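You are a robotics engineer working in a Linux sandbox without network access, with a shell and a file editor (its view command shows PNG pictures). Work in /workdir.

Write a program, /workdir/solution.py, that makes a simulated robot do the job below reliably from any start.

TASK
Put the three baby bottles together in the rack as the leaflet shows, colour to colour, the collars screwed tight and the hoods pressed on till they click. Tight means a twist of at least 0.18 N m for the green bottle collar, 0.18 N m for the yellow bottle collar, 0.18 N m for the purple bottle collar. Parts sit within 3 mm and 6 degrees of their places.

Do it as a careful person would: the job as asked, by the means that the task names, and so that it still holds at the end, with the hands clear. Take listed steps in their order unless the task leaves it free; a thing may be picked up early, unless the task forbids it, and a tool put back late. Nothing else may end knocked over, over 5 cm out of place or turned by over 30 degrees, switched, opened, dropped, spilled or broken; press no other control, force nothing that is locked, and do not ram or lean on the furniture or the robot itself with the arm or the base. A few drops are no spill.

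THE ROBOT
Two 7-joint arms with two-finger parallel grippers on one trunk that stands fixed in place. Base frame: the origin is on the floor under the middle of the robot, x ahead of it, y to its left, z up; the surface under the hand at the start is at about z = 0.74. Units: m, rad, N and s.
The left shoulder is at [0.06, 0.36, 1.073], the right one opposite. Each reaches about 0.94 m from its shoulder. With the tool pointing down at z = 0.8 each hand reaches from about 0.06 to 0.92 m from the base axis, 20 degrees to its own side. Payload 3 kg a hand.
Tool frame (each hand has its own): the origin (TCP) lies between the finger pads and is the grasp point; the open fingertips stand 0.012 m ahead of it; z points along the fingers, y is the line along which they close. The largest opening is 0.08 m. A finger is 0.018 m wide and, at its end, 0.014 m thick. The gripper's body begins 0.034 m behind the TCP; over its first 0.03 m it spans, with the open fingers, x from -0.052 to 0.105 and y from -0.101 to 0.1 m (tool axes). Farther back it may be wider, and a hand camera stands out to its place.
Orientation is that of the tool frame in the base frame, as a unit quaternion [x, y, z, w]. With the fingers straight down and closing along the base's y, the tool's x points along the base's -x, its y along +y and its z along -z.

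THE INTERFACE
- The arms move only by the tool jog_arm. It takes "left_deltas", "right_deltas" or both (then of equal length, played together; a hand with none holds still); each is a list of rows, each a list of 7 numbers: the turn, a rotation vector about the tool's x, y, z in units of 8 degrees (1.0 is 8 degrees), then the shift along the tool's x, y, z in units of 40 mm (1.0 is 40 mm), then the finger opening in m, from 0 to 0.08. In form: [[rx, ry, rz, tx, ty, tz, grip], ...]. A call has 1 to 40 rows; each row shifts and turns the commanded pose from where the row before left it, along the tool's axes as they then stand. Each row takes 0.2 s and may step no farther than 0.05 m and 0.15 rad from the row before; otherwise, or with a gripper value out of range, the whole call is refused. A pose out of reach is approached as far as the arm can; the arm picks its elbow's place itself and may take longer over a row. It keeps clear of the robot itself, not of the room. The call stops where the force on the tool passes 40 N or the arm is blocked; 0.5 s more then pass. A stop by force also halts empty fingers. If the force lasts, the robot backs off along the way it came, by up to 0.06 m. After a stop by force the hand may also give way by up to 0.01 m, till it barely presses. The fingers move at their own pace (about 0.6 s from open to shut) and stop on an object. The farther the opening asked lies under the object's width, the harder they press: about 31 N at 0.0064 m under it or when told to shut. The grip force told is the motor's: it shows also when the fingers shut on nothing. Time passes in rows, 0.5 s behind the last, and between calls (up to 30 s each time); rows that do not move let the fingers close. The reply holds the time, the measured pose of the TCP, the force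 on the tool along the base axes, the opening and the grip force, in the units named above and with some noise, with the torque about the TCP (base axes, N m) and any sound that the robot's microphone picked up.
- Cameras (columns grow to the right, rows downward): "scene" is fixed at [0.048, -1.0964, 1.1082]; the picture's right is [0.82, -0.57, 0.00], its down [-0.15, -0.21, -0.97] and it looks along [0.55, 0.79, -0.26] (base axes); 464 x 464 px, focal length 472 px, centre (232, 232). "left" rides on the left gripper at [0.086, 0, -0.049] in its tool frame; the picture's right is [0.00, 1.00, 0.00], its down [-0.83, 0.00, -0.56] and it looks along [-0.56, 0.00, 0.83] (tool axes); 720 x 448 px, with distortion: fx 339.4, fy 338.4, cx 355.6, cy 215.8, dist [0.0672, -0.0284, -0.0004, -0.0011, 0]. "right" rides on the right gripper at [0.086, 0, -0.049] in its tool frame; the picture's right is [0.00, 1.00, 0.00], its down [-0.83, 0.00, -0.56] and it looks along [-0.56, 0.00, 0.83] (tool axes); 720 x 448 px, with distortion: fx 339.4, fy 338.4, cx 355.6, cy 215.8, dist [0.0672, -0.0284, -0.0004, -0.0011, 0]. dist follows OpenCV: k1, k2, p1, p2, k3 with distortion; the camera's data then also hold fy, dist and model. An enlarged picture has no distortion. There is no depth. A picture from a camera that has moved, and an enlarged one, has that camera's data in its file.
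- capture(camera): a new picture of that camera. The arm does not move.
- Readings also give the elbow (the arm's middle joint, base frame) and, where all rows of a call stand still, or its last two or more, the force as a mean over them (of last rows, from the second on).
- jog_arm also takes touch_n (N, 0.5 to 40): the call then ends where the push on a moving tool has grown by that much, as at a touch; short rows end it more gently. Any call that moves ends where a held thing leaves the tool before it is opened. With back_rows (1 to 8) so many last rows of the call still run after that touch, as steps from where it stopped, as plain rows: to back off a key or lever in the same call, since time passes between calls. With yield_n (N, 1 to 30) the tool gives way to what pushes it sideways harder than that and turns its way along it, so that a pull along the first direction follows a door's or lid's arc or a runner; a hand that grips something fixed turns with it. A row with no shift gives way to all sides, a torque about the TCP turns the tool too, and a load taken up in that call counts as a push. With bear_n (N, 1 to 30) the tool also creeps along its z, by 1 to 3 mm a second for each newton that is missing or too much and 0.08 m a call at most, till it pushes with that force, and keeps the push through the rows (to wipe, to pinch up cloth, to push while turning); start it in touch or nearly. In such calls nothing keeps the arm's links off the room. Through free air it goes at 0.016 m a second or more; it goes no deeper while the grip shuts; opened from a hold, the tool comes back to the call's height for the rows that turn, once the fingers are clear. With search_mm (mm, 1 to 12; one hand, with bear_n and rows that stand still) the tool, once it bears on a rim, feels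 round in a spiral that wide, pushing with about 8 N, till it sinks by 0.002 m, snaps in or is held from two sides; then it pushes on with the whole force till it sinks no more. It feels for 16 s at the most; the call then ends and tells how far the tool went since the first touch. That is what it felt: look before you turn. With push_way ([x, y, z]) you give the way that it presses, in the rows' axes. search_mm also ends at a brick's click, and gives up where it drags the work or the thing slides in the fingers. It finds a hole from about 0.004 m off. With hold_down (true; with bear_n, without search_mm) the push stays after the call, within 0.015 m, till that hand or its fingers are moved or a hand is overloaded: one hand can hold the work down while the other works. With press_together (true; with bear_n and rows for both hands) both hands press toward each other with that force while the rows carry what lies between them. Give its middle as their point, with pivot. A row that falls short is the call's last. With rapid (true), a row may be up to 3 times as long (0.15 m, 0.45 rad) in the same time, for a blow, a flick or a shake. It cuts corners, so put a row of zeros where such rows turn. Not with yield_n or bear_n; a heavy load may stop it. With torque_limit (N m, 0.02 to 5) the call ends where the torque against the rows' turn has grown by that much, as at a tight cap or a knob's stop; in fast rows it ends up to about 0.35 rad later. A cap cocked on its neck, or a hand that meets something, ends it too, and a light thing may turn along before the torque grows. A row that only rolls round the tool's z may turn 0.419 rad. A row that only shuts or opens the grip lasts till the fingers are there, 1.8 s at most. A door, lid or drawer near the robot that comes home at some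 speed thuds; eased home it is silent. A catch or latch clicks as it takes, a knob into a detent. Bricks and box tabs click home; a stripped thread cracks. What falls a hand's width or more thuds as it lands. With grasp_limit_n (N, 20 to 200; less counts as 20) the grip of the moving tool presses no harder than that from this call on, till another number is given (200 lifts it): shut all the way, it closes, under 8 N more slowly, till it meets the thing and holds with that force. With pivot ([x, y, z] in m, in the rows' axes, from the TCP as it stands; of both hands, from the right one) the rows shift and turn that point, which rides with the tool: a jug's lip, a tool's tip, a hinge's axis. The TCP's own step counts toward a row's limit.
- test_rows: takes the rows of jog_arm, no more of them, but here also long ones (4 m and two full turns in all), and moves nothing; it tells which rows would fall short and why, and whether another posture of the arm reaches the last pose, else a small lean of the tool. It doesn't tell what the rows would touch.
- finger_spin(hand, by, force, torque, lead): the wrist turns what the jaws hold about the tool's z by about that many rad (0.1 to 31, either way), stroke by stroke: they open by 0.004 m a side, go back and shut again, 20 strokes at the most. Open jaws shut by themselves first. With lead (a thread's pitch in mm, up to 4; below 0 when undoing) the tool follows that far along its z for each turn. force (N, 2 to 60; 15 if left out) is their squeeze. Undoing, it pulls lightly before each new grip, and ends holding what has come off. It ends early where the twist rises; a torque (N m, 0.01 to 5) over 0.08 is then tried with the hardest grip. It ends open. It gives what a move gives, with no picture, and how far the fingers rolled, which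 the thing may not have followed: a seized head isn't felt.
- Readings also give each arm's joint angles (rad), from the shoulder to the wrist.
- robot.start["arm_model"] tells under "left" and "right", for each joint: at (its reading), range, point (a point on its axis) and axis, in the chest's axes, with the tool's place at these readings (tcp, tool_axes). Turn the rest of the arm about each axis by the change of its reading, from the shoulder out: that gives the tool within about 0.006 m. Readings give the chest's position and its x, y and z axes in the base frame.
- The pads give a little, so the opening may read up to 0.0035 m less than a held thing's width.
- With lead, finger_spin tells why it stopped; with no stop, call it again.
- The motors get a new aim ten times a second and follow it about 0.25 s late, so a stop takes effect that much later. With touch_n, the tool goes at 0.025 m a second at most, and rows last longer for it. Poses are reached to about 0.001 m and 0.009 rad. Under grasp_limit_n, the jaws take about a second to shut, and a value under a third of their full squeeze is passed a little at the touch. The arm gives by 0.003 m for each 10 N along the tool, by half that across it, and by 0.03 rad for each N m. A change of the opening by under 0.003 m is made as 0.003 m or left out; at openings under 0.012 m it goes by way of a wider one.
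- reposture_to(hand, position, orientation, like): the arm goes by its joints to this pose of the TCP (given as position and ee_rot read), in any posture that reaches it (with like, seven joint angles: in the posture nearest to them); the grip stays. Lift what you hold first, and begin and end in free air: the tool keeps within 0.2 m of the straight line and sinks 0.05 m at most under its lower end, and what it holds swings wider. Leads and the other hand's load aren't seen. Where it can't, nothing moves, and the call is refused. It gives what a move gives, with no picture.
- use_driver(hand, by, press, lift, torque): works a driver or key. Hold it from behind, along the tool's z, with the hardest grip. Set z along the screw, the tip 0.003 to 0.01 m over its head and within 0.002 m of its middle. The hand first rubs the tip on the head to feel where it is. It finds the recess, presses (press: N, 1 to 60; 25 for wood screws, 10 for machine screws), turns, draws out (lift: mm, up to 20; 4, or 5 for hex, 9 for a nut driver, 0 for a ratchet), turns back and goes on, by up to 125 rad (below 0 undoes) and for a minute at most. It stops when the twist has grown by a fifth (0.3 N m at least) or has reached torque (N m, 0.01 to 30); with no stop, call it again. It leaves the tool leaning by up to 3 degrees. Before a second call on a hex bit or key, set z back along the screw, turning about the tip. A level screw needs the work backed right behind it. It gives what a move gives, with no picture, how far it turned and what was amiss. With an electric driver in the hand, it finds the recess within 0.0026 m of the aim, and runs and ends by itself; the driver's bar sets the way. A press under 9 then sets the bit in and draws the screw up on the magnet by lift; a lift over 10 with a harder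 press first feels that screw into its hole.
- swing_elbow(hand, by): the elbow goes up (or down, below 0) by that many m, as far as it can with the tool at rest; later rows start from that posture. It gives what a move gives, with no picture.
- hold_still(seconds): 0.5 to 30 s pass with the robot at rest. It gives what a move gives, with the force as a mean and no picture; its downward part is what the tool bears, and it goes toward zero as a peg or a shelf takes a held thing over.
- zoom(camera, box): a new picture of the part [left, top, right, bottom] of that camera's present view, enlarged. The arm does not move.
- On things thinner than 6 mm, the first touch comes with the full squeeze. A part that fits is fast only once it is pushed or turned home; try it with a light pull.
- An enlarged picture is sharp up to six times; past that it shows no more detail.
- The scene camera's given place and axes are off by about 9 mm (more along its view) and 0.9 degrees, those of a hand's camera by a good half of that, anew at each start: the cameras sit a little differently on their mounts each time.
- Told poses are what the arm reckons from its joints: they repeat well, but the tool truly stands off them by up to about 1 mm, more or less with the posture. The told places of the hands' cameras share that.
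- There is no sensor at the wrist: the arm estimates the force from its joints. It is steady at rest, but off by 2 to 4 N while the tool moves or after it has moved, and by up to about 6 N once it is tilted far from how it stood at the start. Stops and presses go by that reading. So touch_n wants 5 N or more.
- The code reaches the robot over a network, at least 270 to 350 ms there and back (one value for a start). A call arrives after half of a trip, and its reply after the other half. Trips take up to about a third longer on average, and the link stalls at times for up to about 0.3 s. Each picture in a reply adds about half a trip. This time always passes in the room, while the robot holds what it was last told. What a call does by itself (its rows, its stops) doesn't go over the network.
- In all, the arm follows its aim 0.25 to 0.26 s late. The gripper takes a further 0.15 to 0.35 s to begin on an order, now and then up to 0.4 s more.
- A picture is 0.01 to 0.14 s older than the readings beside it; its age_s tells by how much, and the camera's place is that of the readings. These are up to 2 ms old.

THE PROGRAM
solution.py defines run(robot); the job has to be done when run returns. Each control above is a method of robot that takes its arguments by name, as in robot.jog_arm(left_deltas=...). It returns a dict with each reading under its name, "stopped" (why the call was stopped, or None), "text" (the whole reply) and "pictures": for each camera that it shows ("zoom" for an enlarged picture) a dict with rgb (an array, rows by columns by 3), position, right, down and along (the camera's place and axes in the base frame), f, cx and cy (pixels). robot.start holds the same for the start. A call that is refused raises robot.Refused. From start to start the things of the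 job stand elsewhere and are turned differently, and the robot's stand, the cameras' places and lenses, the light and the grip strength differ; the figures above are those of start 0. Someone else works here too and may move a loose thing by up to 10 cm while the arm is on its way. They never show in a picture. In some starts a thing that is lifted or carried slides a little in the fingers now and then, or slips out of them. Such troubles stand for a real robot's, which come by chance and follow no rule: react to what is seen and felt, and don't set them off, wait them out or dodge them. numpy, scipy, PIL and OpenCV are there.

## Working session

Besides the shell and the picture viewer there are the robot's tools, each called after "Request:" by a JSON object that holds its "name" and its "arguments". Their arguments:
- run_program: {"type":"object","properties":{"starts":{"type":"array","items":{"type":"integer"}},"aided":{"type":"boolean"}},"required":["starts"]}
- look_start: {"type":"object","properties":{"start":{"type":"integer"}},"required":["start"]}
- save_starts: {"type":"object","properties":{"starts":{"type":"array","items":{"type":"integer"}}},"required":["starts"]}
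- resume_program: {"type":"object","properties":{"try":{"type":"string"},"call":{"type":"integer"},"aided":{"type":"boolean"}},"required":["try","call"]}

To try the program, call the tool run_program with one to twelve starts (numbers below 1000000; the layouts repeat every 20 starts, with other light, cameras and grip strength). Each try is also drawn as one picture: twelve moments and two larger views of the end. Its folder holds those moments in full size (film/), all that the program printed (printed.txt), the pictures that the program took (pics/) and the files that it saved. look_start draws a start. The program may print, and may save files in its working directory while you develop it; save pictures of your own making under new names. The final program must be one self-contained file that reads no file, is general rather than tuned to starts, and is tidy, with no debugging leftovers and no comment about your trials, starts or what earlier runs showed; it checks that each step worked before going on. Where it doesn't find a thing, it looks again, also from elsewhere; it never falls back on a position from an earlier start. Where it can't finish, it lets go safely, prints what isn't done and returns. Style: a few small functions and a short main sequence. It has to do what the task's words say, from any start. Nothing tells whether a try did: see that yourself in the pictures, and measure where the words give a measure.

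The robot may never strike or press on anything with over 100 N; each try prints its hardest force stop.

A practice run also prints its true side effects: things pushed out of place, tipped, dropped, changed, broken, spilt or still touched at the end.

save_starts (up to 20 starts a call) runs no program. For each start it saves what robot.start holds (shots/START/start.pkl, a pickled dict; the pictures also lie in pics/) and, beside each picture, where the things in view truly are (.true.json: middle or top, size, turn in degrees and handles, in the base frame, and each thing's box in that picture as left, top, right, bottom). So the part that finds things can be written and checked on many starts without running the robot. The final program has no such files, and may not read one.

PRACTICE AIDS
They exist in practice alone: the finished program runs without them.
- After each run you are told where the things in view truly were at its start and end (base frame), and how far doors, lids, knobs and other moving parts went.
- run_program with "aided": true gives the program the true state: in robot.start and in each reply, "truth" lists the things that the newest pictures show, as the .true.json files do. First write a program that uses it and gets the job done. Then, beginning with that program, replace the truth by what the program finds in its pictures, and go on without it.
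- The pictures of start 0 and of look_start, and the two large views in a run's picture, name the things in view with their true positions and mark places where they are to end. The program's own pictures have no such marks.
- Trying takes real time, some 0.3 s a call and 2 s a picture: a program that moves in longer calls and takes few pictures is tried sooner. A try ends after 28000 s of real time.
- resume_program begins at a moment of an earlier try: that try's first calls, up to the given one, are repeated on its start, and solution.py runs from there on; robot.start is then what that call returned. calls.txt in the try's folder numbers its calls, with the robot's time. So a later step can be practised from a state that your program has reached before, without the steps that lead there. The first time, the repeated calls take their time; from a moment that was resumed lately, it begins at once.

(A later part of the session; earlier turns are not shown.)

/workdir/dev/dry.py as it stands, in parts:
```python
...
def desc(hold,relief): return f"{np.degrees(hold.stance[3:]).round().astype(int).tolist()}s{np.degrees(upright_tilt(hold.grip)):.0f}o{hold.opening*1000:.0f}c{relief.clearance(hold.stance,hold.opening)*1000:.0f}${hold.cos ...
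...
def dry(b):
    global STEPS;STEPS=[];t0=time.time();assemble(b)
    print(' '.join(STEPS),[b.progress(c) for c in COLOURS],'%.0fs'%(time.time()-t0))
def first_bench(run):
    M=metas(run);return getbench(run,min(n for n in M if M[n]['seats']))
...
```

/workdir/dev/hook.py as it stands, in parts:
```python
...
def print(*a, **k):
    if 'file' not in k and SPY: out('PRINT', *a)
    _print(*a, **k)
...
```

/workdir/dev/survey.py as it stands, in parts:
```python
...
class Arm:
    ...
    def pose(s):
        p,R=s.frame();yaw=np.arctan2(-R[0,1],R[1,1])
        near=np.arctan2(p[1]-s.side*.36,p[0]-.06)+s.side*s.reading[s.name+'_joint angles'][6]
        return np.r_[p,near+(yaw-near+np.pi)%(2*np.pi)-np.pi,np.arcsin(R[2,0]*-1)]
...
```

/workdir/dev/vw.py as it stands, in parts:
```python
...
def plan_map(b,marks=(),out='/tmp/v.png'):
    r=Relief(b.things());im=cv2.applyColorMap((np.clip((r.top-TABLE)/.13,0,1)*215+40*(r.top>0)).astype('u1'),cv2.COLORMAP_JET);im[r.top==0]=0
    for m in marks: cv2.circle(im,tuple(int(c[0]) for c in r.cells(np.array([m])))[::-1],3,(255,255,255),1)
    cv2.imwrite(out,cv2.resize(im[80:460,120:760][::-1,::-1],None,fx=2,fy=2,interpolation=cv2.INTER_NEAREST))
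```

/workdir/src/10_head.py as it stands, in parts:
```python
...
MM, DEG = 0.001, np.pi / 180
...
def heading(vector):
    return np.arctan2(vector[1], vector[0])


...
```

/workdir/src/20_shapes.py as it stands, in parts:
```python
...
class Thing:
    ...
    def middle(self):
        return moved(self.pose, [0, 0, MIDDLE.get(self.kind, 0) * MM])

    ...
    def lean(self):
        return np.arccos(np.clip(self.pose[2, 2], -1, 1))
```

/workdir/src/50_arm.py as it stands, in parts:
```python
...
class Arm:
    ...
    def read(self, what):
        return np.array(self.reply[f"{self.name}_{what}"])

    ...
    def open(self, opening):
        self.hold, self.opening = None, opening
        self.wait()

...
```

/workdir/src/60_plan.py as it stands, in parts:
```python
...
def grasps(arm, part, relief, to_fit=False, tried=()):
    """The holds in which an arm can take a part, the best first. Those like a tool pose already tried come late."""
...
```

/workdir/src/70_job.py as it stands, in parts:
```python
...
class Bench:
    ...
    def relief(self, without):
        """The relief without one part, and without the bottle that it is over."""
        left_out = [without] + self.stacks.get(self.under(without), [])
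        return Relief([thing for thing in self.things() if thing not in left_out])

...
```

```bash
cd /workdir && cat src/70_job.py src/90_main.py
```

```text
# ---------------------------------------------------------------- the table and what is on it

class Bench:
    """What is known about the table, and the moves that depend on it."""

    def __init__(self, robot):
        self.arms = [Arm(robot, name) for name in ("left", "right")]
        self.fitter = self.rack = self.safe_area = None
        self.fixtures, self.loose, self.seats, self.tight = [], [], {}, set()
        self.stacks = {colour: [] for colour in COLOURS}
        self.tried = []        # tool poses at which the present part has been taken or missed
        self.last_seen = None  # where a part has just gone missing
        self.sweeps = 0        # searches of the whole table that were in vain

    def parts(self):
        return self.loose + [part for stack in self.stacks.values() for part in stack]

    def things(self):
        return self.fixtures + self.parts()

    def missing(self):
        return list((Counter(PARTS) - Counter((part.kind, part.colour) for part in self.parts())).elements())

    def progress(self, colour):
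        """How many steps are done on a bottle; screwing the collar counts as half a step."""
        return len(self.stacks[colour]) - 0.5 * (len(self.stacks[colour]) == 5 and colour not in self.tight)

    def lose(self, part):
        self.loose.remove(part)
        self.last_seen = part.middle()[:2]

    def under(self, part):
        """The colour of the place in the rack that a part is over, if any."""
        return next((colour for colour, seat in self.seats.items()
                     if np.linalg.norm((part.middle() - seat[:3, 3])[:2]) < 0.015), None)

    def move_seat(self, colour, change):
        self.seats[colour] = change @ self.seats[colour]
        for part in self.stacks[colour]:
            part.pose = change @ part.pose

    def relief(self, without):
        """The relief without one part, and without the bottle that it is over."""
        left_out = [without] + self.stacks.get(self.under(without), [])
        return Relief([thing for thing in self.things() if thing not in left_out])

    def finished_bottles(self):
        """The room that the bottles will take up in the rack."""
        return [Thing(kind, colour, seat @ shift(z=HANDLING[kind].seat * MM) @ turn(z=np.pi / 2))
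                for colour, seat in self.seats.items() for kind in ("bottle", "ring", "hood")]

    def park(self, but=None):
        for arm in self.arms:
            if arm is not but and np.linalg.norm(arm.stance() - arm.home) > 0.05:
                self.travel(arm, arm.home)

    def travel(self, arm, goal):
        """Go to a stance over the top of everything on the way, with the other arm out of the way."""
        if goal is not arm.home:
            self.park(but=arm)
        start, points, load = arm.stance(), hand_points(WIDE_OPEN), arm.hold and arm.hold.part
        if load:
            points = np.vstack([points, Thing(load.kind, None, arm.hold.grip).corners()])
        relief = Relief([thing for thing in self.things() if thing is not load])
        floor = max([TABLE] + [part.top() for part in self.loose if not load])
        path = np.linspace(start, goal, 3 * int(np.linalg.norm((goal - start) * [1, 1, 0, 0.1, 0.1, 0.1]) / 0.042) + 4)
        hands = [moved(tool_pose(stance), points) for stance in path]
        rises = [max(0, relief.depth(hand) + 0.012, floor - hand[:, 2].min() + 0.012) for hand in hands]
        heights = maximum_filter1d(path[:, 2] + rises, 7)
        path[:, 2] = np.minimum(np.maximum.accumulate(heights), np.maximum.accumulate(heights[::-1])[::-1])
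        arm.move(*path[::3], goal)

    def look_from_above(self, arm, place, yaw):
        stance = stance_at((place[0] - 0.1 * np.cos(yaw), place[1] - 0.1 * np.sin(yaw), HIGH), yaw, -15 * DEG)
        for _ in range(12):
            stance[3] = np.clip(stance[3], *arm.yaw_range(stance) + [0.3, -0.3])
            if arm.strain(stance) > 0.4:
                stance[:2] += 0.15 * (arm.shoulder[:2] + [0.45, 0] - stance[:2])
        self.travel(arm, stance)
        if not arm.hold and arm.opening < WIDE_OPEN:
            arm.open(WIDE_OPEN)
        view = arm.look()
        if arm.hold:
            view.hide(arm.hold.part)
        return view

    def look_round(self, arm, place):
        """Three pictures of a place from above, from new sides after each search in vain."""
        ahead = heading(place[:2] - arm.shoulder[:2]) + wrapped(self.sweeps * 25 * DEG, 70 * DEG)
        return [self.look_from_above(arm, place, ahead + angle * DEG) for angle in (70, 0, -70)]

    def fit_all(self, views, reaches, doubt=0.01):
        """Find how the cameras sit on their mounts, along with the places of all that they show."""
        unknowns = {thing: freedom(thing, doubt) for thing in self.things() if thing.kind != "leaflet"}
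        fit(views, {**unknowns, **{view.eye: (None, MOUNT_SPREAD) for view in views}}, reaches)

    def find_rack(self, views):
        for spread in (0, 0.3, 0.55):
            for arm in self.arms:
                views.append(self.look_from_above(arm, (0.6, arm.side * (0.08 + spread)), 0))
            rack, score = find_fixture("rack", views, [])
            if score > 0.4:
                return rack
        raise Trouble("the rack is nowhere to be seen")

    def survey(self):
        """Find the rack, the other fixtures and the parts."""
        for arm in self.arms:
            arm.move(arm.stance() + UP * max(0, HIGH - arm.stance()[2]))
        views = []
        centre = self.find_rack(views).middle()
        self.fitter = min(self.arms, key=lambda arm: np.linalg.norm(arm.shoulder - centre))
        for arm in sorted(self.arms, key=lambda arm: arm is self.fitter):
            for ahead, aside, yaw in ((-0.03, 0.36, 0), (0.1, 0.36, -80), (0.05, 0.33, 70)):
                views.append(self.look_from_above(arm, centre[:2] + [ahead, arm.side * aside], arm.side * yaw * DEG))
        self.take_stock(views)
        if self.missing():
            self.search(lambda: not self.missing())
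        self.safe_area = cv2.convexHull(np.float32([thing.middle()[:2] for thing in self.things()]))

    def take_stock(self, views):
        for kind in FIXTURES:
            fixture, score = find_fixture(kind, views, self.fixtures)
            if score > 0.3 or kind == "rack":
                self.fixtures.append(fixture)
        self.rack = self.fixtures[0]
        for sure, any_way in ((0.75, False), (0.7, False), (0.7, True)):
            self.fit_all(views, (8, 5, 3))
            for arm in self.arms:
                arm.eye.blur = 17
            self.loose += find_parts(self.missing(), views, self.things(), sure, any_way)
        self.fit_all(views, (3, 2))

    def study_rack(self):
        """From close above the rack, refine the fitter's camera and tell each hole's colour by its tag."""
        arm, views, centre = self.fitter, [], self.rack.middle()
        low, high = arm.yaw_range(centre)
        for yaw in np.linspace(low + 0.15, high - 0.15, 4):
            self.travel(arm, stance_at((*centre[:2], TABLE + 0.2), yaw))
            views.append(arm.look())

        def tag_score(choice):
            tags = moved(choice[0], box((-43,), HOLES, (30,)))
            return sum(view.sample(view.paint[colour] * view.open, view.project(tag[None, None])[0]).item()
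                       for view in views for tag, colour in zip(tags, choice[1]))

        self.rack.pose, colours = max(product(either_way(self.rack), permutations(COLOURS)), key=tag_score)
        if tag_score((self.rack.pose, colours)) < 4:
            raise Trouble("the rack's tags can't be read")
        self.fit_all(views, (8, 4, 2), doubt=2 * MM)
        arm.eye.blur = 9
        self.seats = {colour: self.rack.pose @ shift(0, y * MM, 8 * MM) for colour, y in zip(colours, HOLES)}

    def follow_rack(self):
        """Look for the rack again, in case it has been moved with all that is in it."""
        rack, score = find_fixture("rack", self.look_round(self.fitter, self.rack.middle()), [])
        pose = max(either_way(rack), key=lambda pose: pose[:3, 0] @ self.rack.pose[:3, 0])
        if score > 0.3 and np.abs(rack.corners().mean(axis=0) - self.rack.corners().mean(axis=0)).max() > 4 * MM:
            for colour in COLOURS:
                self.move_seat(colour, pose @ np.linalg.inv(self.rack.pose))
            self.rack.pose = pose

    def review(self, views, sure=0.8, any_way=False):
        """Follow up parts that are missing or have been moved."""
        gone = [part for part in self.loose if absent(part, views)]
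        wanted = self.missing() + [(part.kind, part.colour) for part in (gone if any_way else self.loose)]
        for new in find_parts(wanted, views, [thing for thing in self.things() if thing not in gone], sure, any_way):
            twins = [part for part in self.loose if (part.kind, part.colour) == (new.kind, new.colour)
                     and np.linalg.norm(part.middle() - new.middle()) < 0.14]
            if (new.kind, new.colour) in self.missing():
                self.loose.append(new)
            elif twins:
                twin = min(twins, key=lambda part: (part not in gone, np.linalg.norm(part.middle() - new.middle())))
                twin.pose, twin.askew = new.pose, new.askew

    def search(self, found):
        """Look for missing parts from above until found(): where one was last seen, then all over the table."""
        centre = self.rack.middle()[:2]
        places = [] if self.last_seen is None else [self.last_seen]
        places += sorted((centre + offset for offset in ((-0.15, 0), (-0.1, -0.45), (0.15, -0.4), (0.15, 0.4), (-0.1, 0.4))),
                         key=lambda place: np.linalg.norm(place - (places + [centre])[0]))
        for place in places:
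            arm = min(self.arms, key=lambda arm: np.linalg.norm(arm.shoulder[:2] - place) - 0.15 * (arm is self.fitter))
            self.review(self.look_round(arm, place), max(0.55, 0.72 - 0.09 * self.sweeps), any_way=True)
            if found():
                self.last_seen, self.sweeps = None, 0
                return
        self.sweeps += 1


# ---------------------------------------------------------------- the job

def free_hands(bench):
    """Put down whatever is still held."""
    for arm in bench.arms:
        if arm.hold and arm.grips():
            put_down(bench, arm)
        elif arm.hold:
            bench.lose(arm.hold.part)
            arm.open(arm.hold.opening)
        arm.ease_off()


def add_part(bench, kind, colour):
    """Fit a part to a bottle, or else bring it to where the fitter can take it as it needs."""
    def candidates():
        return [part for part in bench.loose if part.kind == kind and part.colour in (colour, "blue", "beige")]

    if not candidates():
        bench.search(candidates)
    if not candidates():
        raise Trouble(f"no {kind} for the {colour} bottle is to be seen")
    arm, seat = bench.fitter, bench.seats[colour]
    perched = [part for part in candidates() if bench.under(part) == colour and part.lean() < 30 * DEG]
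    for part in perched:
        part.pose, part.askew = upright_on(seat, part, -way_to(part, seat, 0)[2] / MM), False
    bench.park(but=arm)
    hold = first_in_reach(*(grasps(arm, part, bench.relief(without=part), True, bench.tried)
                            for part in perched or candidates()))
    if not hold:
        pass_over(bench, candidates())
    elif perched:
        arm.opening = hold.opening
        bench.travel(arm, hold.stance + UP * HOVER)
        take(bench, hold)
        settle(bench, colour)
    else:
        pick(bench, hold)
        put_on(bench, colour)


def advance(bench, colour):
    """Set right what has gone wrong before, then get on with the next step of the leaflet for one bottle."""
    free_hands(bench)
    if bench.missing() and bench.last_seen is not None and not bench.sweeps:
        bench.search(lambda: not bench.missing())
    done = bench.progress(colour)
    if done < 2:
        make_room(bench)
    if done == 4.5:
        screw_tight(bench, colour)
        align_handles(bench, colour)
        bench.tight.add(colour)
    else:
        add_part(bench, ORDER[int(done)], colour)


def assemble(bench):
    """Take each step on all three bottles before the next; screw a collar as soon as it is on."""
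    tries = Counter()
    while steps := [step for step in ((bench.progress(colour), colour) for colour in COLOURS)
                    if step[0] < len(ORDER) and tries[step] < 14]:
        step = min(steps, key=lambda step: (int(step[0]), tries[step] // 5))
        tries[step] += 1
        try:
            advance(bench, step[1])
        except Trouble as trouble:
            print(f"Trouble: {trouble}")


def run(robot):
    bench = Bench(robot)
    LOG("start", bench)
    try:
        bench.survey()
        bench.study_rack()
        LOG("survey", bench)
        assemble(bench)
    except (Trouble, robot.Refused) as trouble:
        print(f"Trouble: {trouble}")
    for step in (free_hands, free_hands, Bench.park):
        with suppress(Trouble, robot.Refused):
            step(bench)
    for colour in COLOURS:
        if bench.progress(colour) < len(ORDER):
            print(f"Not done: the {colour} bottle, from its {ORDER[int(bench.progress(colour))]} on")
```

```bash
cd /workdir && cat src/80_steps.py
```

```text
# ---------------------------------------------------------------- taking parts and putting them down

def follow(part, view):
    """Refine the place of a resting part; tells whether it is still about there."""
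    seen = replace(part)
    fit([view], {seen: freedom(seen)}, (14, 8, 4, 2))
    LOG("follow", seen, view)
    if agreement(seen, [view]) < 0.45 or np.linalg.norm(seen.middle() - part.middle()) > 0.012:
        return False
    part.pose = seen.pose
    return True


def sight(arm, view, grip, spread):
    """The held part's pose in the tool frame as a picture makes it look, and how well the picture bears it out."""
    seen = replace(arm.hold.part, pose=arm.tool() @ grip)
    fit([view], {seen: (arm.tool(), np.multiply(spread, [MM, MM, MM, DEG, DEG, DEG]))}, (20, 12, 6, 3, 2))
    LOG("sight", seen, view)
    return np.linalg.inv(arm.tool()) @ seen.pose, view.support(seen)[0]


def check_grip(arm, view):
    """Follow any slide of the held part in the fingers since they shut."""
    hold, slanted = arm.hold, abs(upright_tilt(arm.hold.grip)) > 10 * DEG
    before, sharpness = hold.sight
    now, support = sight(arm, view, before, (2 * slanted, 0, 4, 0, 3 * slanted, 0))
    slid, lead = now @ np.linalg.inv(before) @ hold.grip, [0, 0, HANDLING[hold.part.kind].lead * MM]
    LOG("grip", arm, slid, hold.grip, support, sharpness)
    if support > 0.5 * sharpness and np.linalg.norm(moved(slid, lead) - moved(hold.grip, lead)) > 1.3 * MM:
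        hold.grip, hold.part.pose = slid, arm.tool() @ slid


def take(bench, hold):
    """From just above a part, go down and shut the jaws on it."""
    arm, handling = hold.arm, HANDLING[hold.part.kind]
    bench.tried.append(tool_pose(hold.stance))
    arm.move(hold.stance + UP * (HOVER - 0.015))
    clear = all(arm.nudge(hold.stance[:3] + [0, 0, above] - arm.read("position"), step=5 * MM, touch_n=9)
                for above in (8 * MM, 0))
    width = arm.shut(handling.closing * MM, handling.squeeze) if clear else 0
    LOG("picked", hold, arm)
    if not hold.widths[0] < width < hold.widths[1]:
        arm.let_go(hold.opening)
        bench.lose(hold.part)
        raise Trouble(f"the jaws didn't get hold of the {hold.part}")
    miss = np.linalg.inv(arm.tool()) @ tool_pose(hold.stance)
    arm.hold = replace(hold, grip=shift(miss[0, 3], 0, miss[2, 3]) @ turn(y=miss[0, 2]) @ hold.grip)


def pick(bench, hold):
    """Look at a part from just above its hold, take it and lift it."""
    arm, part = hold.arm, hold.part
    arm.opening = hold.opening
    bench.travel(arm, hold.stance + UP * HOVER)
    view = arm.look()
    if not follow(part, view):
        bench.lose(part)
    bench.review([view])
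    stance = stance_of(part.pose @ np.linalg.inv(hold.grip), hold.stance[3])
    if part not in bench.loose or np.linalg.norm(stance[:3] - hold.stance[:3]) > 0.015:
        raise Trouble(f"the {part} isn't where it was")
    if not bench.relief(without=part).clearance(stance, hold.opening):
        raise Trouble(f"something is in the way of the {part}")
    take(bench, replace(hold, stance=stance))
    if hold.fits and arm is bench.fitter and not HANDLING[part.kind].soft:
        arm.hold.sight = sight(arm, arm.look(), arm.hold.grip, (2, 0.5, 3, 0.5, 3, part.kind == "ring"))
    arm.nudge([0, 0, 0.025], step=0.01)


def free_spots(bench, relief, arm):
    """Places among the things on the table, with room around them, that this arm and the fitter reach; the best first."""
    room = cv2.distanceTransform((relief.top == 0).astype(np.uint8), cv2.DIST_L2, 5) * relief.CELL
    spots = np.array(list(product(np.arange(0.3, 0.9, 0.02), np.arange(-0.8, 0.8, 0.02))))
    inside = np.array([cv2.pointPolygonTest(bench.safe_area, tuple(spot), True) for spot in spots])
    spans = np.array([np.linalg.norm(spots - each.shoulder[:2], axis=1) for each in (arm, bench.fitter)])
    cost = 0.15 * np.sum(ramp(abs(spans - 0.52), 0.13, 0.43), axis=0) - np.minimum(room[relief.cells(spots)], 0.1)
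    cost += 0.02 * np.linalg.norm(spots - bench.rack.middle()[:2], axis=1) + 0.02 * ramp(inside, 0.04, 0) + (inside < -0.005)
    for _ in range(12):
        best = spots[cost.argmin()]
        cost[np.linalg.norm(spots - best, axis=1) < 0.05] = np.inf
        yield best


def at_rest(hold, spot, yaw):
    """A held part as it will lie or stand once it has been let go at a spot."""
    ideal = put_down_tilts(hold.part.kind, hold.grip)[0]
    return replace(hold.part, askew=False, pose=tool_pose(lowered(hold.part.kind, hold.grip, ideal, spot, yaw)) @ hold.grip)


def ways_to_put_down(bench, hold):
    """Stances in which to leave a held part so that the fitter can take it as it needs, the best first."""
    kind, ways = hold.part.kind, []
    relief = Relief([thing for thing in bench.things() if thing is not hold.part] + bench.finished_bottles())
    tilt = put_down_tilts(kind, hold.grip)[1]
    for count, spot in enumerate(free_spots(bench, relief, hold.arm)):
        stances = [lowered(kind, hold.grip, tilt, spot, yaw) for yaw in np.arange(0, 360, 30) * DEG]
        for way in ranked([replace(hold, cost=0.1 * count, stance=stance) for stance in stances], relief):
            placed = at_rest(hold, spot, way.stance[3])
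            if relief.widened[3][relief.cells(placed.corners())].max() < TABLE + 5 * MM:
                ways.append(way)
                way.cost += next((then.cost for then in grasps(bench.fitter, placed, relief, True)), 10)
                if kind not in ("ring", "straw"):
                    break
        if count >= 4 and any(way.cost < 10 for way in ways):
            break
    return sorted(ways)


def put_down(bench, arm):
    """Leave the held part on the table, or else where it was taken, and see that it stays behind."""
    hold, part = arm.hold, arm.hold.part
    stance = (first_in_reach(ways_to_put_down(bench, hold)) or hold).stance
    bench.travel(arm, stance + UP * 0.015)
    arm.nudge(stance[:3] - [0, 0, 2.5 * MM] - arm.read("position"), step=2.5 * MM, touch_n=6)
    LOG("passed", hold, arm)
    arm.let_go(hold.opening)
    part.pose, part.askew = at_rest(hold, part.middle()[:2], stance[3]).pose, False
    view = arm.look()
    if not follow(part, view):
        if arm.shut(squeeze=20):
            arm.hold = hold
            raise Trouble(f"the {part} clings to a finger")
        bench.lose(part)
        bench.review([view])


def pass_over(bench, parts):
    """Put one of some parts where the fitter can take it as it needs, or else a neighbour that is in the way."""
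    def distance(other):
        return min(np.linalg.norm(other.middle() - part.middle()) for part in parts)

    bench.park()
    neighbours = sorted((other for other in bench.loose if 0 < distance(other) < 0.15), key=distance)
    for group in [parts] + [[other] for other in neighbours]:
        hold = first_in_reach(*(grasps(arm, part, bench.relief(without=part), False, bench.tried)
                                for part in group for arm in bench.arms))
        if hold:
            pick(bench, hold)
            return put_down(bench, hold.arm)
    raise Trouble(f"there is no way to take the {parts[0]}")


def make_room(bench):
    """Move those parts away from the rack that will be much harder to get at once it is full."""
    def least_cost(part, others):
        relief = Relief(others)
        return next((hold.cost for hold in heapq.merge(*(grasps(arm, part, relief) for arm in bench.arms))), np.inf)

    for part in list(bench.loose):
        beside = abs(moved(np.linalg.inv(bench.rack.pose), part.middle()))
        if part.kind != "bottle" and part in bench.loose and np.all(beside[:2] < (0.14, 0.3)) and not bench.under(part):
            later = [other for other in bench.loose if other is not part and ORDER.index(other.kind) >= ORDER.index(part.kind)]
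            then = least_cost(part, bench.fixtures + bench.finished_bottles() + later)
            if then > 1.8 and then > 1 + least_cost(part, [thing for thing in bench.things() if thing is not part]):
                pass_over(bench, [part])


# ---------------------------------------------------------------- fitting parts

def fitting_stance(hold, seat, foot, yaw):
    """The stance with the held part upright over a seat, its foot so many mm above the bottle's."""
    lead, stance = HANDLING[hold.part.kind].lead, stance_at((0, 0, 0), yaw, upright_tilt(hold.grip))
    stance[:3] = moved(seat, [0, 0, (foot + lead) * MM]) - moved(tool_pose(stance) @ hold.grip, [0, 0, lead * MM])
    return stance


def fitting_yaws(bench, hold):
    if hold.part.kind != "ring":
        return np.arange(0, 360, 15) * DEG
    handles = heading((tool_pose(np.zeros(6)) @ hold.grip)[:3, 0])
    return heading(bench.rack.pose[:3, 1]) - handles + np.array([0, np.pi])


def upright_on(seat, part, foot):
    """The pose of a part upright over a seat and turned as it is, its foot so many mm above the bottle's."""
    return shift(*moved(seat, [0, 0, foot * MM])) @ turn(z=heading(part.pose[:3, 0]))


def way_to(part, seat, foot):
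    """The shift that brings a part over a seat, its foot so many mm above the bottle's."""
    lead = HANDLING[part.kind].lead
    return moved(seat, [0, 0, (foot + lead) * MM]) - moved(part.pose, [0, 0, lead * MM])


def aim(bench, colour, view):
    """Bring a bottle's place up to date by what shows on top of it, or by the rack; tells whether that is as expected."""
    stack = bench.stacks[colour]
    mark = [bench.rack, *(part for part in stack if part.kind in ("bottle", "straw", "teat"))][-1]
    seen = replace(mark, kind="capped teat" if len(stack) > 4 else mark.kind)
    fit([view], {seen: (shift(*mark.middle()), np.array([4 * MM, 4 * MM, 0, 0, 0, 0]))}, (14, 8, 4, 2))
    support, share = view.support(seen)
    LOG("aim", replace(seen, kind=mark.kind), view, (seen.pose - mark.pose)[:3, 3], support, share)
    expected = support > (0.18 if mark.kind in ("bottle", "straw") else 0.5)
    if expected and share > 0.55 and mark is not bench.rack:
        bench.move_seat(colour, seen.pose @ np.linalg.inv(mark.pose))
    return share < 0.2 or (expected and np.linalg.norm(seen.pose - mark.pose) < (3 if mark is bench.rack else 9) * MM)


def line_up(arm, seat):
    """Bring the held part to just above where it meets the bottle."""
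    part = arm.hold.part
    for above, step in ((7, 5 * MM), (3.5, 2 * MM)):
        if not arm.nudge(way_to(part, seat, HANDLING[part.kind].entry + above), step, touch_n=9):
            break
    LOG("entry", part, arm, way_to(part, seat, HANDLING[part.kind].entry))


def insert(arm, seat):
    """Lower the held part into its place, in small circles where it tends to catch; tells whether it got there."""
    part, handling = arm.hold.part, HANDLING[arm.hold.part.kind]
    for sway in (handling.sway, handling.sway, 2.2, 2.2):
        way = way_to(part, seat, handling.seat - 3)
        heights = np.linspace(0, way[2], int(np.clip(-way[2] / MM / (0.45 if sway else 2.5), 2, 39)) + 1)[1:]
        radii, angles = sway * MM * ramp(heights - way[2], 4 * MM, 6.5 * MM), np.arange(len(heights)) * 60 * DEG
        path = np.column_stack([way[0] + radii * np.cos(angles), way[1] + radii * np.sin(angles), heights])
        arm.slide(np.diff(path, axis=0, prepend=0), touch_n=10)
        LOG("depth", part, arm, way_to(part, seat, handling.seat))
        if way_to(part, seat, handling.seat)[2] > -handling.leeway * MM:
            return True
        if way_to(part, seat, handling.seat - 3)[2] - way[2] < 2 * MM:
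            line_up(arm, seat)
    return False


def press_on(arm):
    """Press the held hood down, harder and harder; tells whether it clicked."""
    arm.clicked = False
    arm.nudge([0, 0, -0.018], step=2 * MM, touch_n=6)
    for push in (22, 26, 30):
        if not arm.clicked:
            arm.wait(8, bear_n=push, grasp_limit_n=push)
    for _ in range(3):
        if not arm.clicked:
            arm.nudge([0, 0, -1.2 * MM])
    return arm.clicked


def inspect(bench, part, colour, view):
    """Measure a part just fitted, and by it the bottle's axis; tells whether the part sits in its place."""
    seen = replace(part)
    fit([view], {seen: (part.pose, np.array([MM, MM, 0, 0, 0, (part.kind == "ring") * 5 * DEG]))}, (8, 4, 2))
    off = (seen.pose - part.pose)[:3, 3]
    LOG("inspect", seen, view, off)
    if view.support(seen)[0] < 0.25 or np.linalg.norm(off) > 2.5 * MM:
        return False
    if part.kind != "ring":
        bench.move_seat(colour, shift(*off * 0.7))
    part.pose = seen.pose
    return True


def settle(bench, colour):
    """Fit the part that the fitter holds right over a bottle, let go and see that it sits.

    A collar or a hood may have taken hold of the bottle, so it is never carried away again."""
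    arm, seat, home = bench.fitter, bench.seats[colour], False
    hold, part, handling = arm.hold, arm.hold.part, HANDLING[arm.hold.part.kind]
    with suppress(Dropped):
        line_up(arm, seat)
        home = press_on(arm) if part.kind == "hood" else insert(arm, seat)
        if not home and part.kind not in ("collar", "hood"):
            arm.nudge(way_to(part, seat, handling.entry + 15) * [0, 0, 1])
            raise Trouble(f"the {part} doesn't go into its place")
        if not home and part.kind == "collar":
            arm.nudge(way_to(part, seat, handling.seat), step=2 * MM, touch_n=6)
    bench.tried.append(arm.tool())
    arm.let_go(hold.opening)
    part.pose = upright_on(seat, part, handling.seat)
    if not (home and (inspect(bench, part, colour, arm.look()) or part.kind == "hood")):
        raise Trouble(f"the {part} doesn't sit in its place")
    bench.loose.remove(part)
    bench.stacks[colour].append(part)
    bench.tried.clear()


def put_on(bench, colour):
    """Carry the part in the fitter's hand to a bottle, take aim and fit it."""
    arm, stack = bench.fitter, bench.stacks[colour]
    hold, handling = arm.hold, HANDLING[arm.hold.part.kind]
    for last_look in (False, True):
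        seat, relief = bench.seats[colour], Relief([thing for thing in bench.things() if thing not in stack + [hold.part]])
        stances = [fitting_stance(hold, seat, handling.seat, yaw) for yaw in fitting_yaws(bench, hold)]
        way = first_in_reach(ranked([replace(hold, cost=0, stance=stance) for stance in stances], relief))
        if not way:
            raise Trouble(f"the {hold.part} can't be brought to the rack in this hold")
        over = (max(thing.top() for thing in stack + [bench.rack]) - seat[2, 3]) / MM + 22
        over -= handling.lead if hold.part.kind == "ring" else 0
        bench.travel(arm, fitting_stance(hold, seat, over, way.stance[3]))
        view = arm.look()
        if hold.sight and not last_look:
            check_grip(arm, view)
        view.hide(hold.part)
        if aim(bench, colour, view) or last_look:
            break
        bench.follow_rack()
    arm.move(fitting_stance(hold, bench.seats[colour], over - 10, way.stance[3]))
    settle(bench, colour)


# ---------------------------------------------------------------- screwing

TIGHT, TIGHT_FOOT, PITCH, COLLAR_OPENING = 0.27, 104, 3, 0.058


def unseat_collar(bench, colour, reason):
    """Count a collar as lying loose on its bottle, so that it is taken and seated anew."""
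    collar = bench.stacks[colour].pop()
    collar.pose = upright_on(bench.seats[colour], collar, HANDLING["collar"].seat)
    bench.loose.append(collar)
    raise Trouble(f"the {collar} {reason}")


def grip_collar(bench, colour, turning):
    """Take the collar on a bottle by its upper step, with room in the wrist to turn it so far; tells the room."""
    arm, collar = bench.fitter, bench.stacks[colour][-1]
    place = np.array([*bench.seats[colour][:2, 3], collar.pose[2, 3] + 26.5 * MM])
    low, high = arm.yaw_range(place)
    stance = stance_at(place, min(high, max(arm.stance()[3], low + turning)))
    if np.linalg.norm(arm.stance()[:3] - place) > 0.015:
        arm.opening = COLLAR_OPENING
        bench.travel(arm, stance + UP * 0.045)
    else:
        arm.roll(arm.stance()[3] - stance[3])
    arm.move(stance + UP * 2 * MM)
    arm.nudge(place - arm.read("position"), step=2 * MM)
    if not 39 < arm.shut() < 49:
        arm.let_go(COLLAR_OPENING)
        unseat_collar(bench, colour, "can't be gripped to turn it")
    return arm.stance()[3] - low


def turn_collar(bench, colour, push):
    """One stroke of the wrist, with the bottle pressed into the rack to hold it."""
    arm, collar, room = bench.fitter, bench.stacks[colour][-1], grip_collar(bench, colour, 2 * np.pi)
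    before, lowest = arm.stance()[3], bench.seats[colour][2, 3] + TIGHT_FOOT * MM
    arm.wait(4, bear_n=push)
    arm.roll(room, bear_n=push)
    collar.pose[2, 3] = max(lowest, collar.pose[2, 3] - PITCH * MM * (before - arm.stance()[3]) / (2 * np.pi))
    LOG("stroke", colour, arm, before, [], (collar.pose[2, 3] - lowest) / MM)
    arm.ease_off()
    arm.open(COLLAR_OPENING)
    return collar.pose[2, 3] > lowest


def final_twist(bench, colour):
    """Press hard and turn a collar on in small steps; tells the twist that it bears."""
    arm, twists = bench.fitter, []
    grip_collar(bench, colour, 90 * DEG)
    before = arm.stance()[3]
    for push in (12, 19, 26):
        arm.wait(4, bear_n=push)
    for _ in range(8):
        arm.roll(5 * DEG, bear_n=26)
        twists.append(arm.read("moment")[2])
    LOG("stroke", colour, arm, before, twists, 0)
    arm.ease_off()
    arm.open(COLLAR_OPENING)
    return np.mean(twists[2:])


def screw_tight(bench, colour):
    """Turn a collar down its thread, and on until the twist is well over what is asked."""
    for _ in range(5):
        if not turn_collar(bench, colour, 13):
            break
    for push in (16, 19, 22, 22):
        if final_twist(bench, colour) > TIGHT:
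            return
        turn_collar(bench, colour, push)
    unseat_collar(bench, colour, "doesn't get tight")


def handle_angle(bench, colour):
    """By how much the handles of a bottle are turned off the rack's length, anticlockwise; its collar has to be down."""
    arm, ring = bench.fitter, bench.stacks[colour][1]
    bench.travel(arm, stance_at(moved(bench.seats[colour], [0, 0, 0.2]), arm.stance()[3]))
    view = arm.look()
    if not aim(bench, colour, view):
        unseat_collar(bench, colour, "hasn't gone down its thread")
    poses = [bench.seats[colour] @ shift(z=HANDLING["ring"].seat * MM) @ turn(z=yaw) for yaw in np.arange(0, 180, 6) * DEG]
    ring.pose = max(poses, key=lambda pose: np.sum(view.edges(replace(ring, pose=pose), 6)[3]))
    fit([view], {ring: (ring.pose, np.array([MM, MM, 0, 0, 0, 5 * DEG]))}, (8, 4, 2))
    LOG("handles", ring, view)
    return wrapped(heading(ring.pose[:3, 0]) - heading(bench.rack.pose[:3, 1]), np.pi)


def align_handles(bench, colour):
    """Turn the whole bottle by its collar, in the tightening sense, until the handles lie along the rack."""
    for _ in range(4):
        angle = handle_angle(bench, colour)
        if abs(angle) < 2.5 * DEG:
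            return
        grip_collar(bench, colour, angle % np.pi)
        bench.fitter.roll(angle % np.pi - 0.5 * DEG, step=0.2)
        bench.fitter.let_go(COLLAR_OPENING)
    raise Trouble(f"the handles of the {colour} bottle don't lie along the rack")
```

```bash
cd /workdir && cat dev/hook.py dev/dry.py dev/vw.py dev/t1.py dev/resume.py dev/ed.py; ls runs
```

```text
# ======== practice only ========
import pickle, time, traceback
np.set_printoptions(precision=1, suppress=True, linewidth=200)
class Spy:
    def __init__(s, robot): s.r, s.start, s.n, s.clock, s.truth, s.Refused, s.t0 = robot, robot.start, 0, 0, [], robot.Refused, time.time()
    def __getattr__(s, name):
        def call(**k):
            r = getattr(s.r, name)(**k); s.n += 1; s.clock = r.get('clock', s.clock)
            if name == 'capture': s.truth = r.get('truth', [])
            extra = [l for l in r['text'].split('\n') if l.startswith(('heard', 'search')) or 'first touch' in l]
            if name == 'test_rows' and 'fall short' in r['text']: out('  test', r['text'][:170])
            if r['stopped'] or extra:
                h = 'left' if 'left_deltas' in k else 'right'
                out('  STOP' if r['stopped'] else '  note', str(r['stopped']).replace('the force on the tool changed by as much as was asked', 'touch').split(';')[0][:120], [e[:200] for e in extra], {a: b for a, b in k.items() if 'deltas' not in a and a != 'push_way'}, r.get(h + '_position'), r.get(h + '_ft_force'), r.get(h + '_gripper_width'))
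            return r
        return call
SPY = BENCH = None; NV = 0
LOGF = open('log.txt', 'w')
def out(*a): print(f'[{SPY.n} {SPY.clock:.0f}s]', *a, file=LOGF, flush=True)
_print = print
def print(*a, **k):
    if 'file' not in k and SPY: out('PRINT', *a)
    _print(*a, **k)
def terr(t):
    c = [x for x in SPY.truth if t.kind in x['name'] and (t.kind != 'bottle' or 'baby' in x['name']) and (t.colour in x['name'] or t.kind in ('teat', 'straw'))]
    if not c: return ''
    x = min(c, key=lambda x: np.linalg.norm(t.middle() - x['centre']))
    return f"err {(t.middle() - x['centre']) * 1000} tilt {np.degrees(np.arccos(min(1, t.pose[2, 2]))):.1f}/{x.get('tilt', 0)}" + (f" yaw {np.degrees(heading(t.pose[:3, 0])):.1f}/{x['yaw']}" if t.kind == 'ring' else '')
_look = Arm.look
def look(arm):
    v = _look(arm); v.n = SPY.n; v.truth = SPY.truth
    v.meta = dict(hand=arm.name, tool=arm.tool(), width=float(arm.read('gripper_width')), eye=arm.eye.pose, blur=arm.eye.blur, truth=SPY.truth, things=[(t.kind, t.colour, t.pose.copy(), t.askew) for t in BENCH.things()],
                  load=arm.hold and (arm.hold.part.kind, arm.hold.part.colour, arm.hold.part.pose), seats=dict(BENCH.seats), tags=[])
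    VIEWS[v.n] = v.meta
    return v
VIEWS = {}
Arm.look = look
def LOG(tag, *a):
    global BENCH
    if tag == 'start': BENCH = a[0]; return
    for v in a:
        if isinstance(v, View): v.meta['tags'].append((tag, a[0].kind, a[0].colour, a[0].pose))
    sup = lambda: 'sup %.2f seen %.2f' % a[1].support(a[0]) + f' pic {a[1].n}'
    if tag == 'survey':
        out('survey', len(BENCH.loose), BENCH.missing(), [(f.kind, f.pose[:2, 3] * 1000) for f in BENCH.fixtures], [(m.eye.pose[:3, 3] * 1000, np.degrees(Rotation.from_matrix(m.eye.pose[:3, :3]).as_rotvec()) * 10) for m in BENCH.arms], 'real %.0f' % (time.time() - SPY.t0))
    elif tag in ('follow', 'axis', 'handles'): out(tag, a[0], a[0].middle() * 1000, sup(), terr(a[0]))
    elif tag in ('picked', 'passed'): out(tag, a[0].part, 'ASKEW' * a[0].part.askew, a[1].name, a[1].read('position') * 1000, np.degrees(a[1].stance()[3:]), 'slant %.0f open %.0f cost %.1f w %.1f' % (np.degrees(upright_tilt(a[0].grip)), a[0].opening * 1000, a[0].cost, 1000 * a[1].read('gripper_width')))
    elif tag == 'sight': pass
    elif tag == 'aim': out(tag, a[0], 'off', a[2] * 1000, 'sup %.2f seen %.2f' % a[3:5], f'pic {a[1].n}', terr(a[0]) if a[0].colour else '', '| load', terr(BENCH.fitter.hold.part) if BENCH.fitter.hold else '')
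    elif tag == 'grip':
        m, g1, g0 = a[:3]; T = m.tool(); t = m.hold.part; L = [0, 0, HANDLING[t.kind].lead * MM]; d = (moved(g1, L) - moved(g0, L)) * 1000
        out(tag + (' SLID' if np.linalg.norm(d) > 1.3 else ''), t, d, 'lean %.1f' % np.degrees(upright_tilt(g1) - upright_tilt(g0)), 'sup %.2f/%.2f' % a[3:5], f'pic {SPY.n}', terr(Thing(t.kind, t.colour, T @ g1)), '| before', terr(Thing(t.kind, t.colour, T @ g0)), np.degrees(m.stance()[3:]))
    elif tag in ('entry', 'depth'): out(tag, a[2] * 1000, 'F', a[1].read('ft_force'))
    elif tag == 'inspect': out(tag, a[0], 'off', a[2] * 1000, sup(), terr(a[0]))
    elif tag == 'stroke': out(tag, a[0], 'turned %.0f' % np.degrees(a[2] - a[1].stance()[3]), np.round(np.array(a[3]) * 100), 'left %.1f' % a[4], a[1].read('position') * 1000, a[1].read('ft_force'), 'w %.1f' % (1000 * a[1].read('gripper_width')))
    else: out(tag, *a)
_run = run
def run(robot):
    global SPY
    SPY = Spy(robot)
    try: _run(SPY)
    except Exception: out(traceback.format_exc()); raise
    finally:
        out('end real %.0f cpu %.0f' % (time.time() - SPY.t0, time.process_time())); pickle.dump(VIEWS, open('views.pkl', 'wb'))
exec(open('/workdir/dev/vw.py').read())
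def desc(hold,relief): return f"{np.degrees(hold.stance[3:]).round().astype(int).tolist()}s{np.degrees(upright_tilt(hold.grip)):.0f}o{hold.opening*1000:.0f}c{relief.clearance(hold.stance,hold.opening)*1000:.0f}${hold.cost:.1f}"
def pick(bench,hold):
    hold.arm.hold=replace(hold);STEPS.append(f"{hold.arm.name[0]}:{hold.part.kind}{desc(hold,bench.relief(hold.part))}")
def put_down(bench,arm):
    h=arm.hold;w=ways_to_put_down(bench,h)[0];spot=replace(h.part,pose=tool_pose(w.stance)@h.grip).middle()[:2];i,t=put_down_tilts(h.part.kind,h.grip)
    h.part.pose=at_rest(h,spot,w.stance[3]).pose;h.part.askew=False;arm.hold=None;STEPS[-1]+=f"->{spot.round(2).tolist()}t{t/DEG:.0f}/{i/DEG:.0f}"
    if h.cost<1.6 and h.part.kind!='straw': STEPS[-1]=STEPS[-1][:4]+'>'
def put_on(bench,colour):
    arm=bench.fitter;hold=arm.hold;t=hold.part;seat=bench.seats[colour];h=HANDLING[t.kind]
    relief=Relief([o for o in bench.things() if o not in bench.stacks[colour]+[t]])
    o=next(ranked([replace(hold,cost=0,stance=fitting_stance(hold,seat,h.seat,y)) for y in fitting_yaws(bench,hold)],relief),None)
    if not o: raise Trouble('no fit '+str(t))
    if hold.cost<(1.6+.5*(t.kind=='straw')) and o.cost<1.3: STEPS.pop()
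    else: STEPS[-1]+=f"=>{desc(o,relief)}"
    t.pose=tool_pose(o.stance)@hold.grip;arm.hold=None;bench.loose.remove(t);bench.stacks[colour].append(t)
screw_tight=align_handles=lambda *a:None
def free_hands(b):
    for a in b.arms: a.hold and put_down(b,a)
Bench.park=lambda *a,**k:None
def dry(b):
    global STEPS;STEPS=[];t0=time.time();assemble(b)
    print(' '.join(STEPS),[b.progress(c) for c in COLOURS],'%.0fs'%(time.time()-t0))
def first_bench(run):
    M=metas(run);return getbench(run,min(n for n in M if M[n]['seats']))
if sys.argv[0].endswith('dry.py'):
    for run in sys.argv[1:]: print(run,end=' ');dry(first_bench(run))
import sys,time,pickle;sys.path[:0]=['/workdir/dev']
exec(open('/workdir/dev/per.py').read())
def LOG(*a): pass
exec(''.join(open(f).read() for f in sorted(glob.glob('/workdir/src/[5-9]*.py'))))
_M={}
def metas(run):
    if run not in _M: _M[run]=pickle.load(open(f'/workdir/runs/{run}/views.pkl','rb'))
    return _M[run]
def getview(run,n,eye=None):
    M=metas(run);m=M[n];fs=pics('/workdir/runs/'+run);ns=sorted(M)
    f=fs[len(fs)-len(ns)+ns.index(n)]
    p=pic(f);v=View(p,eye or Eye(m['eye'],m['blur']),m['tool'],m['width']);v.pic=p;v.meta=m;v.file=f;v.tool=m['tool'];v.n=n;v.run=run
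    return v
def true_of(v,t):
    c=[x for x in v.meta['truth'] if t.kind in x['name'] and (t.kind!='bottle' or 'baby' in x['name']) and (t.colour in x['name'] or t.kind in('teat','straw'))]
    return min(c,key=lambda x:np.linalg.norm(t.middle()-x['centre'])) if c else None
def tagged(v): return [Thing(k,c,p) for _,k,c,p in v.meta['tags']]
def allthings(v): return [Thing(*t) for t in v.meta['things']]
def crop(v,things,s=3,pad=30,**k):
    im=draw(v,things,s,**k);q=np.vstack([v.project(t.corners())[0] for t in things]);a=np.maximum(q.min(0)-pad,0);b=np.minimum(q.max(0)+pad,v.shape[::-1])
    a,b=(a*s).astype(int),(b*s).astype(int);return im[a[1]:b[1],a[0]:b[0]]
def sheet(ims,cols,cw,ch,out='/tmp/v.png',labels=None):
    rows=(len(ims)+cols-1)//cols;M=np.zeros((rows*ch,cols*cw,3),np.uint8)
    for k,i in enumerate(ims):
        if not i.size: continue
        s=min(cw/i.shape[1],ch/i.shape[0]);i=cv2.resize(i,None,fx=s,fy=s,interpolation=cv2.INTER_AREA)[:ch,:cw].copy()
        if labels: cv2.putText(i,str(labels[k]),(3,14),0,.5,(0,255,255),1)
        r,c=divmod(k,cols);M[r*ch:r*ch+i.shape[0],c*cw:c*cw+i.shape[1]]=i
    cv2.imwrite(out,M)
if sys.argv[0].endswith("vw.py"):
    run=sys.argv[1];full='-f' in sys.argv;ns=[int(a) for a in sys.argv[2:] if a[0]!='-'];ims=[]
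    for n in ns:
        v=getview(run,n);T=tagged(v)
        ims.append(draw(v,(allthings(v) if '-a' in sys.argv else T),2) if full or not T else crop(v,T))
    if full: sheet(ims,1 if len(ns)==1 else 2,*((1440,896) if len(ns)==1 else (720,448)),labels=ns)
    else: sheet(ims,min(3,len(ns)),480,480,labels=ns)
class Fake:
    def __init__(s,start): s.start=pickle.load(open(f'/workdir/shots/{start%20}/start.pkl','rb'))
    def test_rows(s,**k): return {'text':''}
def getbench(run,n=None):
    M=metas(run);m=M[n or max(M)];b=Bench(Fake(int(run.split('start')[1].split('_')[0])))
    T=[Thing(*t) for t in m['things']];b.fixtures=[t for t in T if t.kind not in MIDDLE];b.rack=b.fixtures[0];b.seats=m['seats']
    for t in T:
        if t.kind in MIDDLE: next((b.stacks[c] for c,s in b.seats.items() if np.linalg.norm((t.middle()-s[:3,3])[:2])<.01),b.loose).append(t)
    b.fitter=b.arms[1];b.safe_area=cv2.convexHull(np.float32([t.middle()[:2] for t in b.things()]))
    return b
def plan_map(b,marks=(),out='/tmp/v.png'):
    r=Relief(b.things());im=cv2.applyColorMap((np.clip((r.top-TABLE)/.13,0,1)*215+40*(r.top>0)).astype('u1'),cv2.COLORMAP_JET);im[r.top==0]=0
    for m in marks: cv2.circle(im,tuple(int(c[0]) for c in r.cells(np.array([m])))[::-1],3,(255,255,255),1)
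    cv2.imwrite(out,cv2.resize(im[80:460,120:760][::-1,::-1],None,fx=2,fy=2,interpolation=cv2.INTER_NEAREST))
exec(open('/workdir/dev/vw.py').read())
DEBUG=1
def near_truth(views,t):
    c=[x for x in (true_of(v,t) for v in views) if x]
    if not c: return None
    x=min(c,key=lambda x:np.linalg.norm(t.middle()-x['centre']));return ((t.middle()-x['centre'])*1000).round(1).tolist(),round(t.lean()/DEG),x.get('tilt',0)
def refind(run,ns,kind,colour,place,drop=0.06):
    V=[getview(run,n) for n in ns];T=[t for t in allthings(V[0])]
    gone=[t for t in T if t.kind==kind and t.colour==colour and np.linalg.norm(t.middle()[:2]-place)<drop]
    T=[t for t in T if t not in gone];t0=time.time()
    F=find_parts([(kind,colour)]*max(1,len(gone)),V,T,.6,True)
    print(run,ns,[(str(t),t.askew,round(agreement(t,V),2),near_truth(V,t)) for t in F],'%.1fs'%(time.time()-t0));return V,F

# ======== resumed experiments ========
def rebuild(robot, run, n):
    global BENCH
    M = pickle.load(open(f'/workdir/runs/{run}/views.pkl', 'rb')); m = M[max(k for k in M if k <= n)]
    first = pickle.load(open(f'/workdir/shots/{int(run.split("start")[1].split("_")[0]) % 20}/start.pkl', 'rb'))
    robot.start = {**first, **robot.start}
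    b = BENCH = Bench(robot)
    T = [Thing(*t[:3]) for t in m['things']]; b.fixtures = [t for t in T if t.kind not in MIDDLE]; b.rack = b.fixtures[0]; b.seats = dict(m['seats'])
    b.fitter = b.arms[1]
    for a in b.arms:
        last = M[max(k for k in M if k <= n and M[k]['hand'] == a.name)]; a.eye = Eye(last['eye'], last['blur']); a.opening = float(a.read('gripper_width'))
        if last is m and m['load']:
            a.load = next(t for t in T if np.allclose(t.pose, m['load'][2])); a.grip = np.linalg.inv(m['tool']) @ a.load.pose; a.opening = HANDLING[a.load.kind].closing * MM
    for t in T:
        if t.kind in MIDDLE: next((b.stacks[c] for c, s in b.seats.items() if np.linalg.norm((t.middle() - s[:3, 3])[:2]) < .01 and t is not b.fitter.load), b.loose).append(t)
    b.safe_area = cv2.convexHull(np.float32([t[2][:2, 3] for t in M[min(k for k in M if M[k]['seats'])]['things']]))
    return b
def true(name):
    return [(x['centre'], x.get('tilt'), x['yaw']) for x in SPY.truth if name in x['name']]
def sub(f,a,b):
    s=open(f).read();assert s.count(a)==1,(f,s.count(a),a);open(f,'w').write(s.replace(a,b))
def cut(f,a,b,new):
    "replace from marker a up to marker b (None = end)"
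    s=open(f).read();i=s.index(a);j=s.index(b,i+1) if b else len(s);open(f,'w').write(s[:i]+new+s[j:])
002_start1
003_start0
004_start0
005_start0
006_start0
007_start0
008_start0
009_start0
010_start0
011_start0
012_start0
013_start0
014_start0
015_start0
016_start0
017_start0
018_start0
019_start20
020_start21
021_start22
021_start23
021_start24
021_start25
021_start26
021_start27
021_start28
021_start29
021_start30
021_start31
022_start40
023_start40
023_start42
023_start43
024_start40
024_start42
024_start43
024_start45
025_start40
026_start41
026_start44
026_start46
026_start47
026_start49
026_start51
026_start52
026_start53
026_start56
026_start57
026_start58
026_start59
027_start41
028_start41
```

```bash
cd /workdir && cat > /tmp/d57.py <<'E'
exec(open('/workdir/dev/dry.py').read())
b=first_bench('026_start57')
for t in b.loose:
    if t.kind=='straw':
        print(t.middle().round(3), np.degrees(heading(t.pose[:3,2])).round(), t.lean()/DEG)
        r=b.relief(t)
        for arm in b.arms:
            for fit_ in (True,False):
                g=grasps(arm,t,r,fit_)
                print('  ',arm.name,fit_,[desc(h,r) for h,_ in zip(g,range(4))])
plan_map(b,[t.middle() for t in b.loose if t.kind=='straw'])
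print([(f.kind,f.pose[:2,3].round(3)) for f in b.fixtures])
dry(b)
E
python /tmp/d57.py
```

```text
[ 0.601 -0.637  0.753] -158.0 81.57222053835541
   left True []
   left False []
   right True ['[22, 32, 0]s-50o48c25$2.5', '[22, 32, 0]s-50o24c25$2.9', '[23, 32, -7]s-50o24c25$3.3', '[21, 31, 7]s-50o24c25$3.3']
   right False ['[23, 2, -7]s-80o36c25$1.9', '[23, -3, -7]s-85o36c25$1.9', '[23, 7, -7]s-75o36c25$1.9', '[23, -8, -7]s-90o36c25$2.0']
[ 0.704 -0.619  0.752] 82.0 79.21295299042309
   left True []
   left False []
   right True []
   right False ['[-98, -1, 0]s-80o18c6$3.3', '[82, 1, 0]s80o18c6$3.3', '[-98, -1, 0]s-80o36c3$4.2', '[-98, 4, 0]s-75o36c3$4.2']
[ 0.863 -0.597  0.752] 57.0 79.30894201680432
   left True []
   left False []
   right True []
   right False []
[('rack', array([ 0.741, -0.25 ])), ('leaflet', array([ 0.896, -0.262])), ('stand', array([ 0.765, -0.561]))]
Trouble: there is no way to take the blue straw
Trouble: there is no way to take the blue straw
Trouble: there is no way to take the blue straw
Trouble: there is no way to take the blue straw
Trouble: there is no way to take the blue straw
Trouble: there is no way to take the blue straw
Trouble: there is no way to take the blue straw
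Trouble: there is no way to take the blue straw
Trouble: there is no way to take the blue straw
Trouble: there is no way to take the blue straw
Trouble: there is no way to take the blue straw
Trouble: there is no way to take the blue straw
Trouble: there is no way to take the blue straw
Trouble: there is no way to take the blue straw
l:ring[18, 40, 0]s40o72c25$2.0->[0.62, -0.08]t40/40 r:straw[22, 32, 0]s-50o48c25$2.5=>[105, -50, 0]s-50o48c25$0.5 r:straw[-98, -1, 0]s-80o18c6$3.3->[0.62, -0.58]t0/0 l:co> [6.0, 6.0, 2.0] 14s
```

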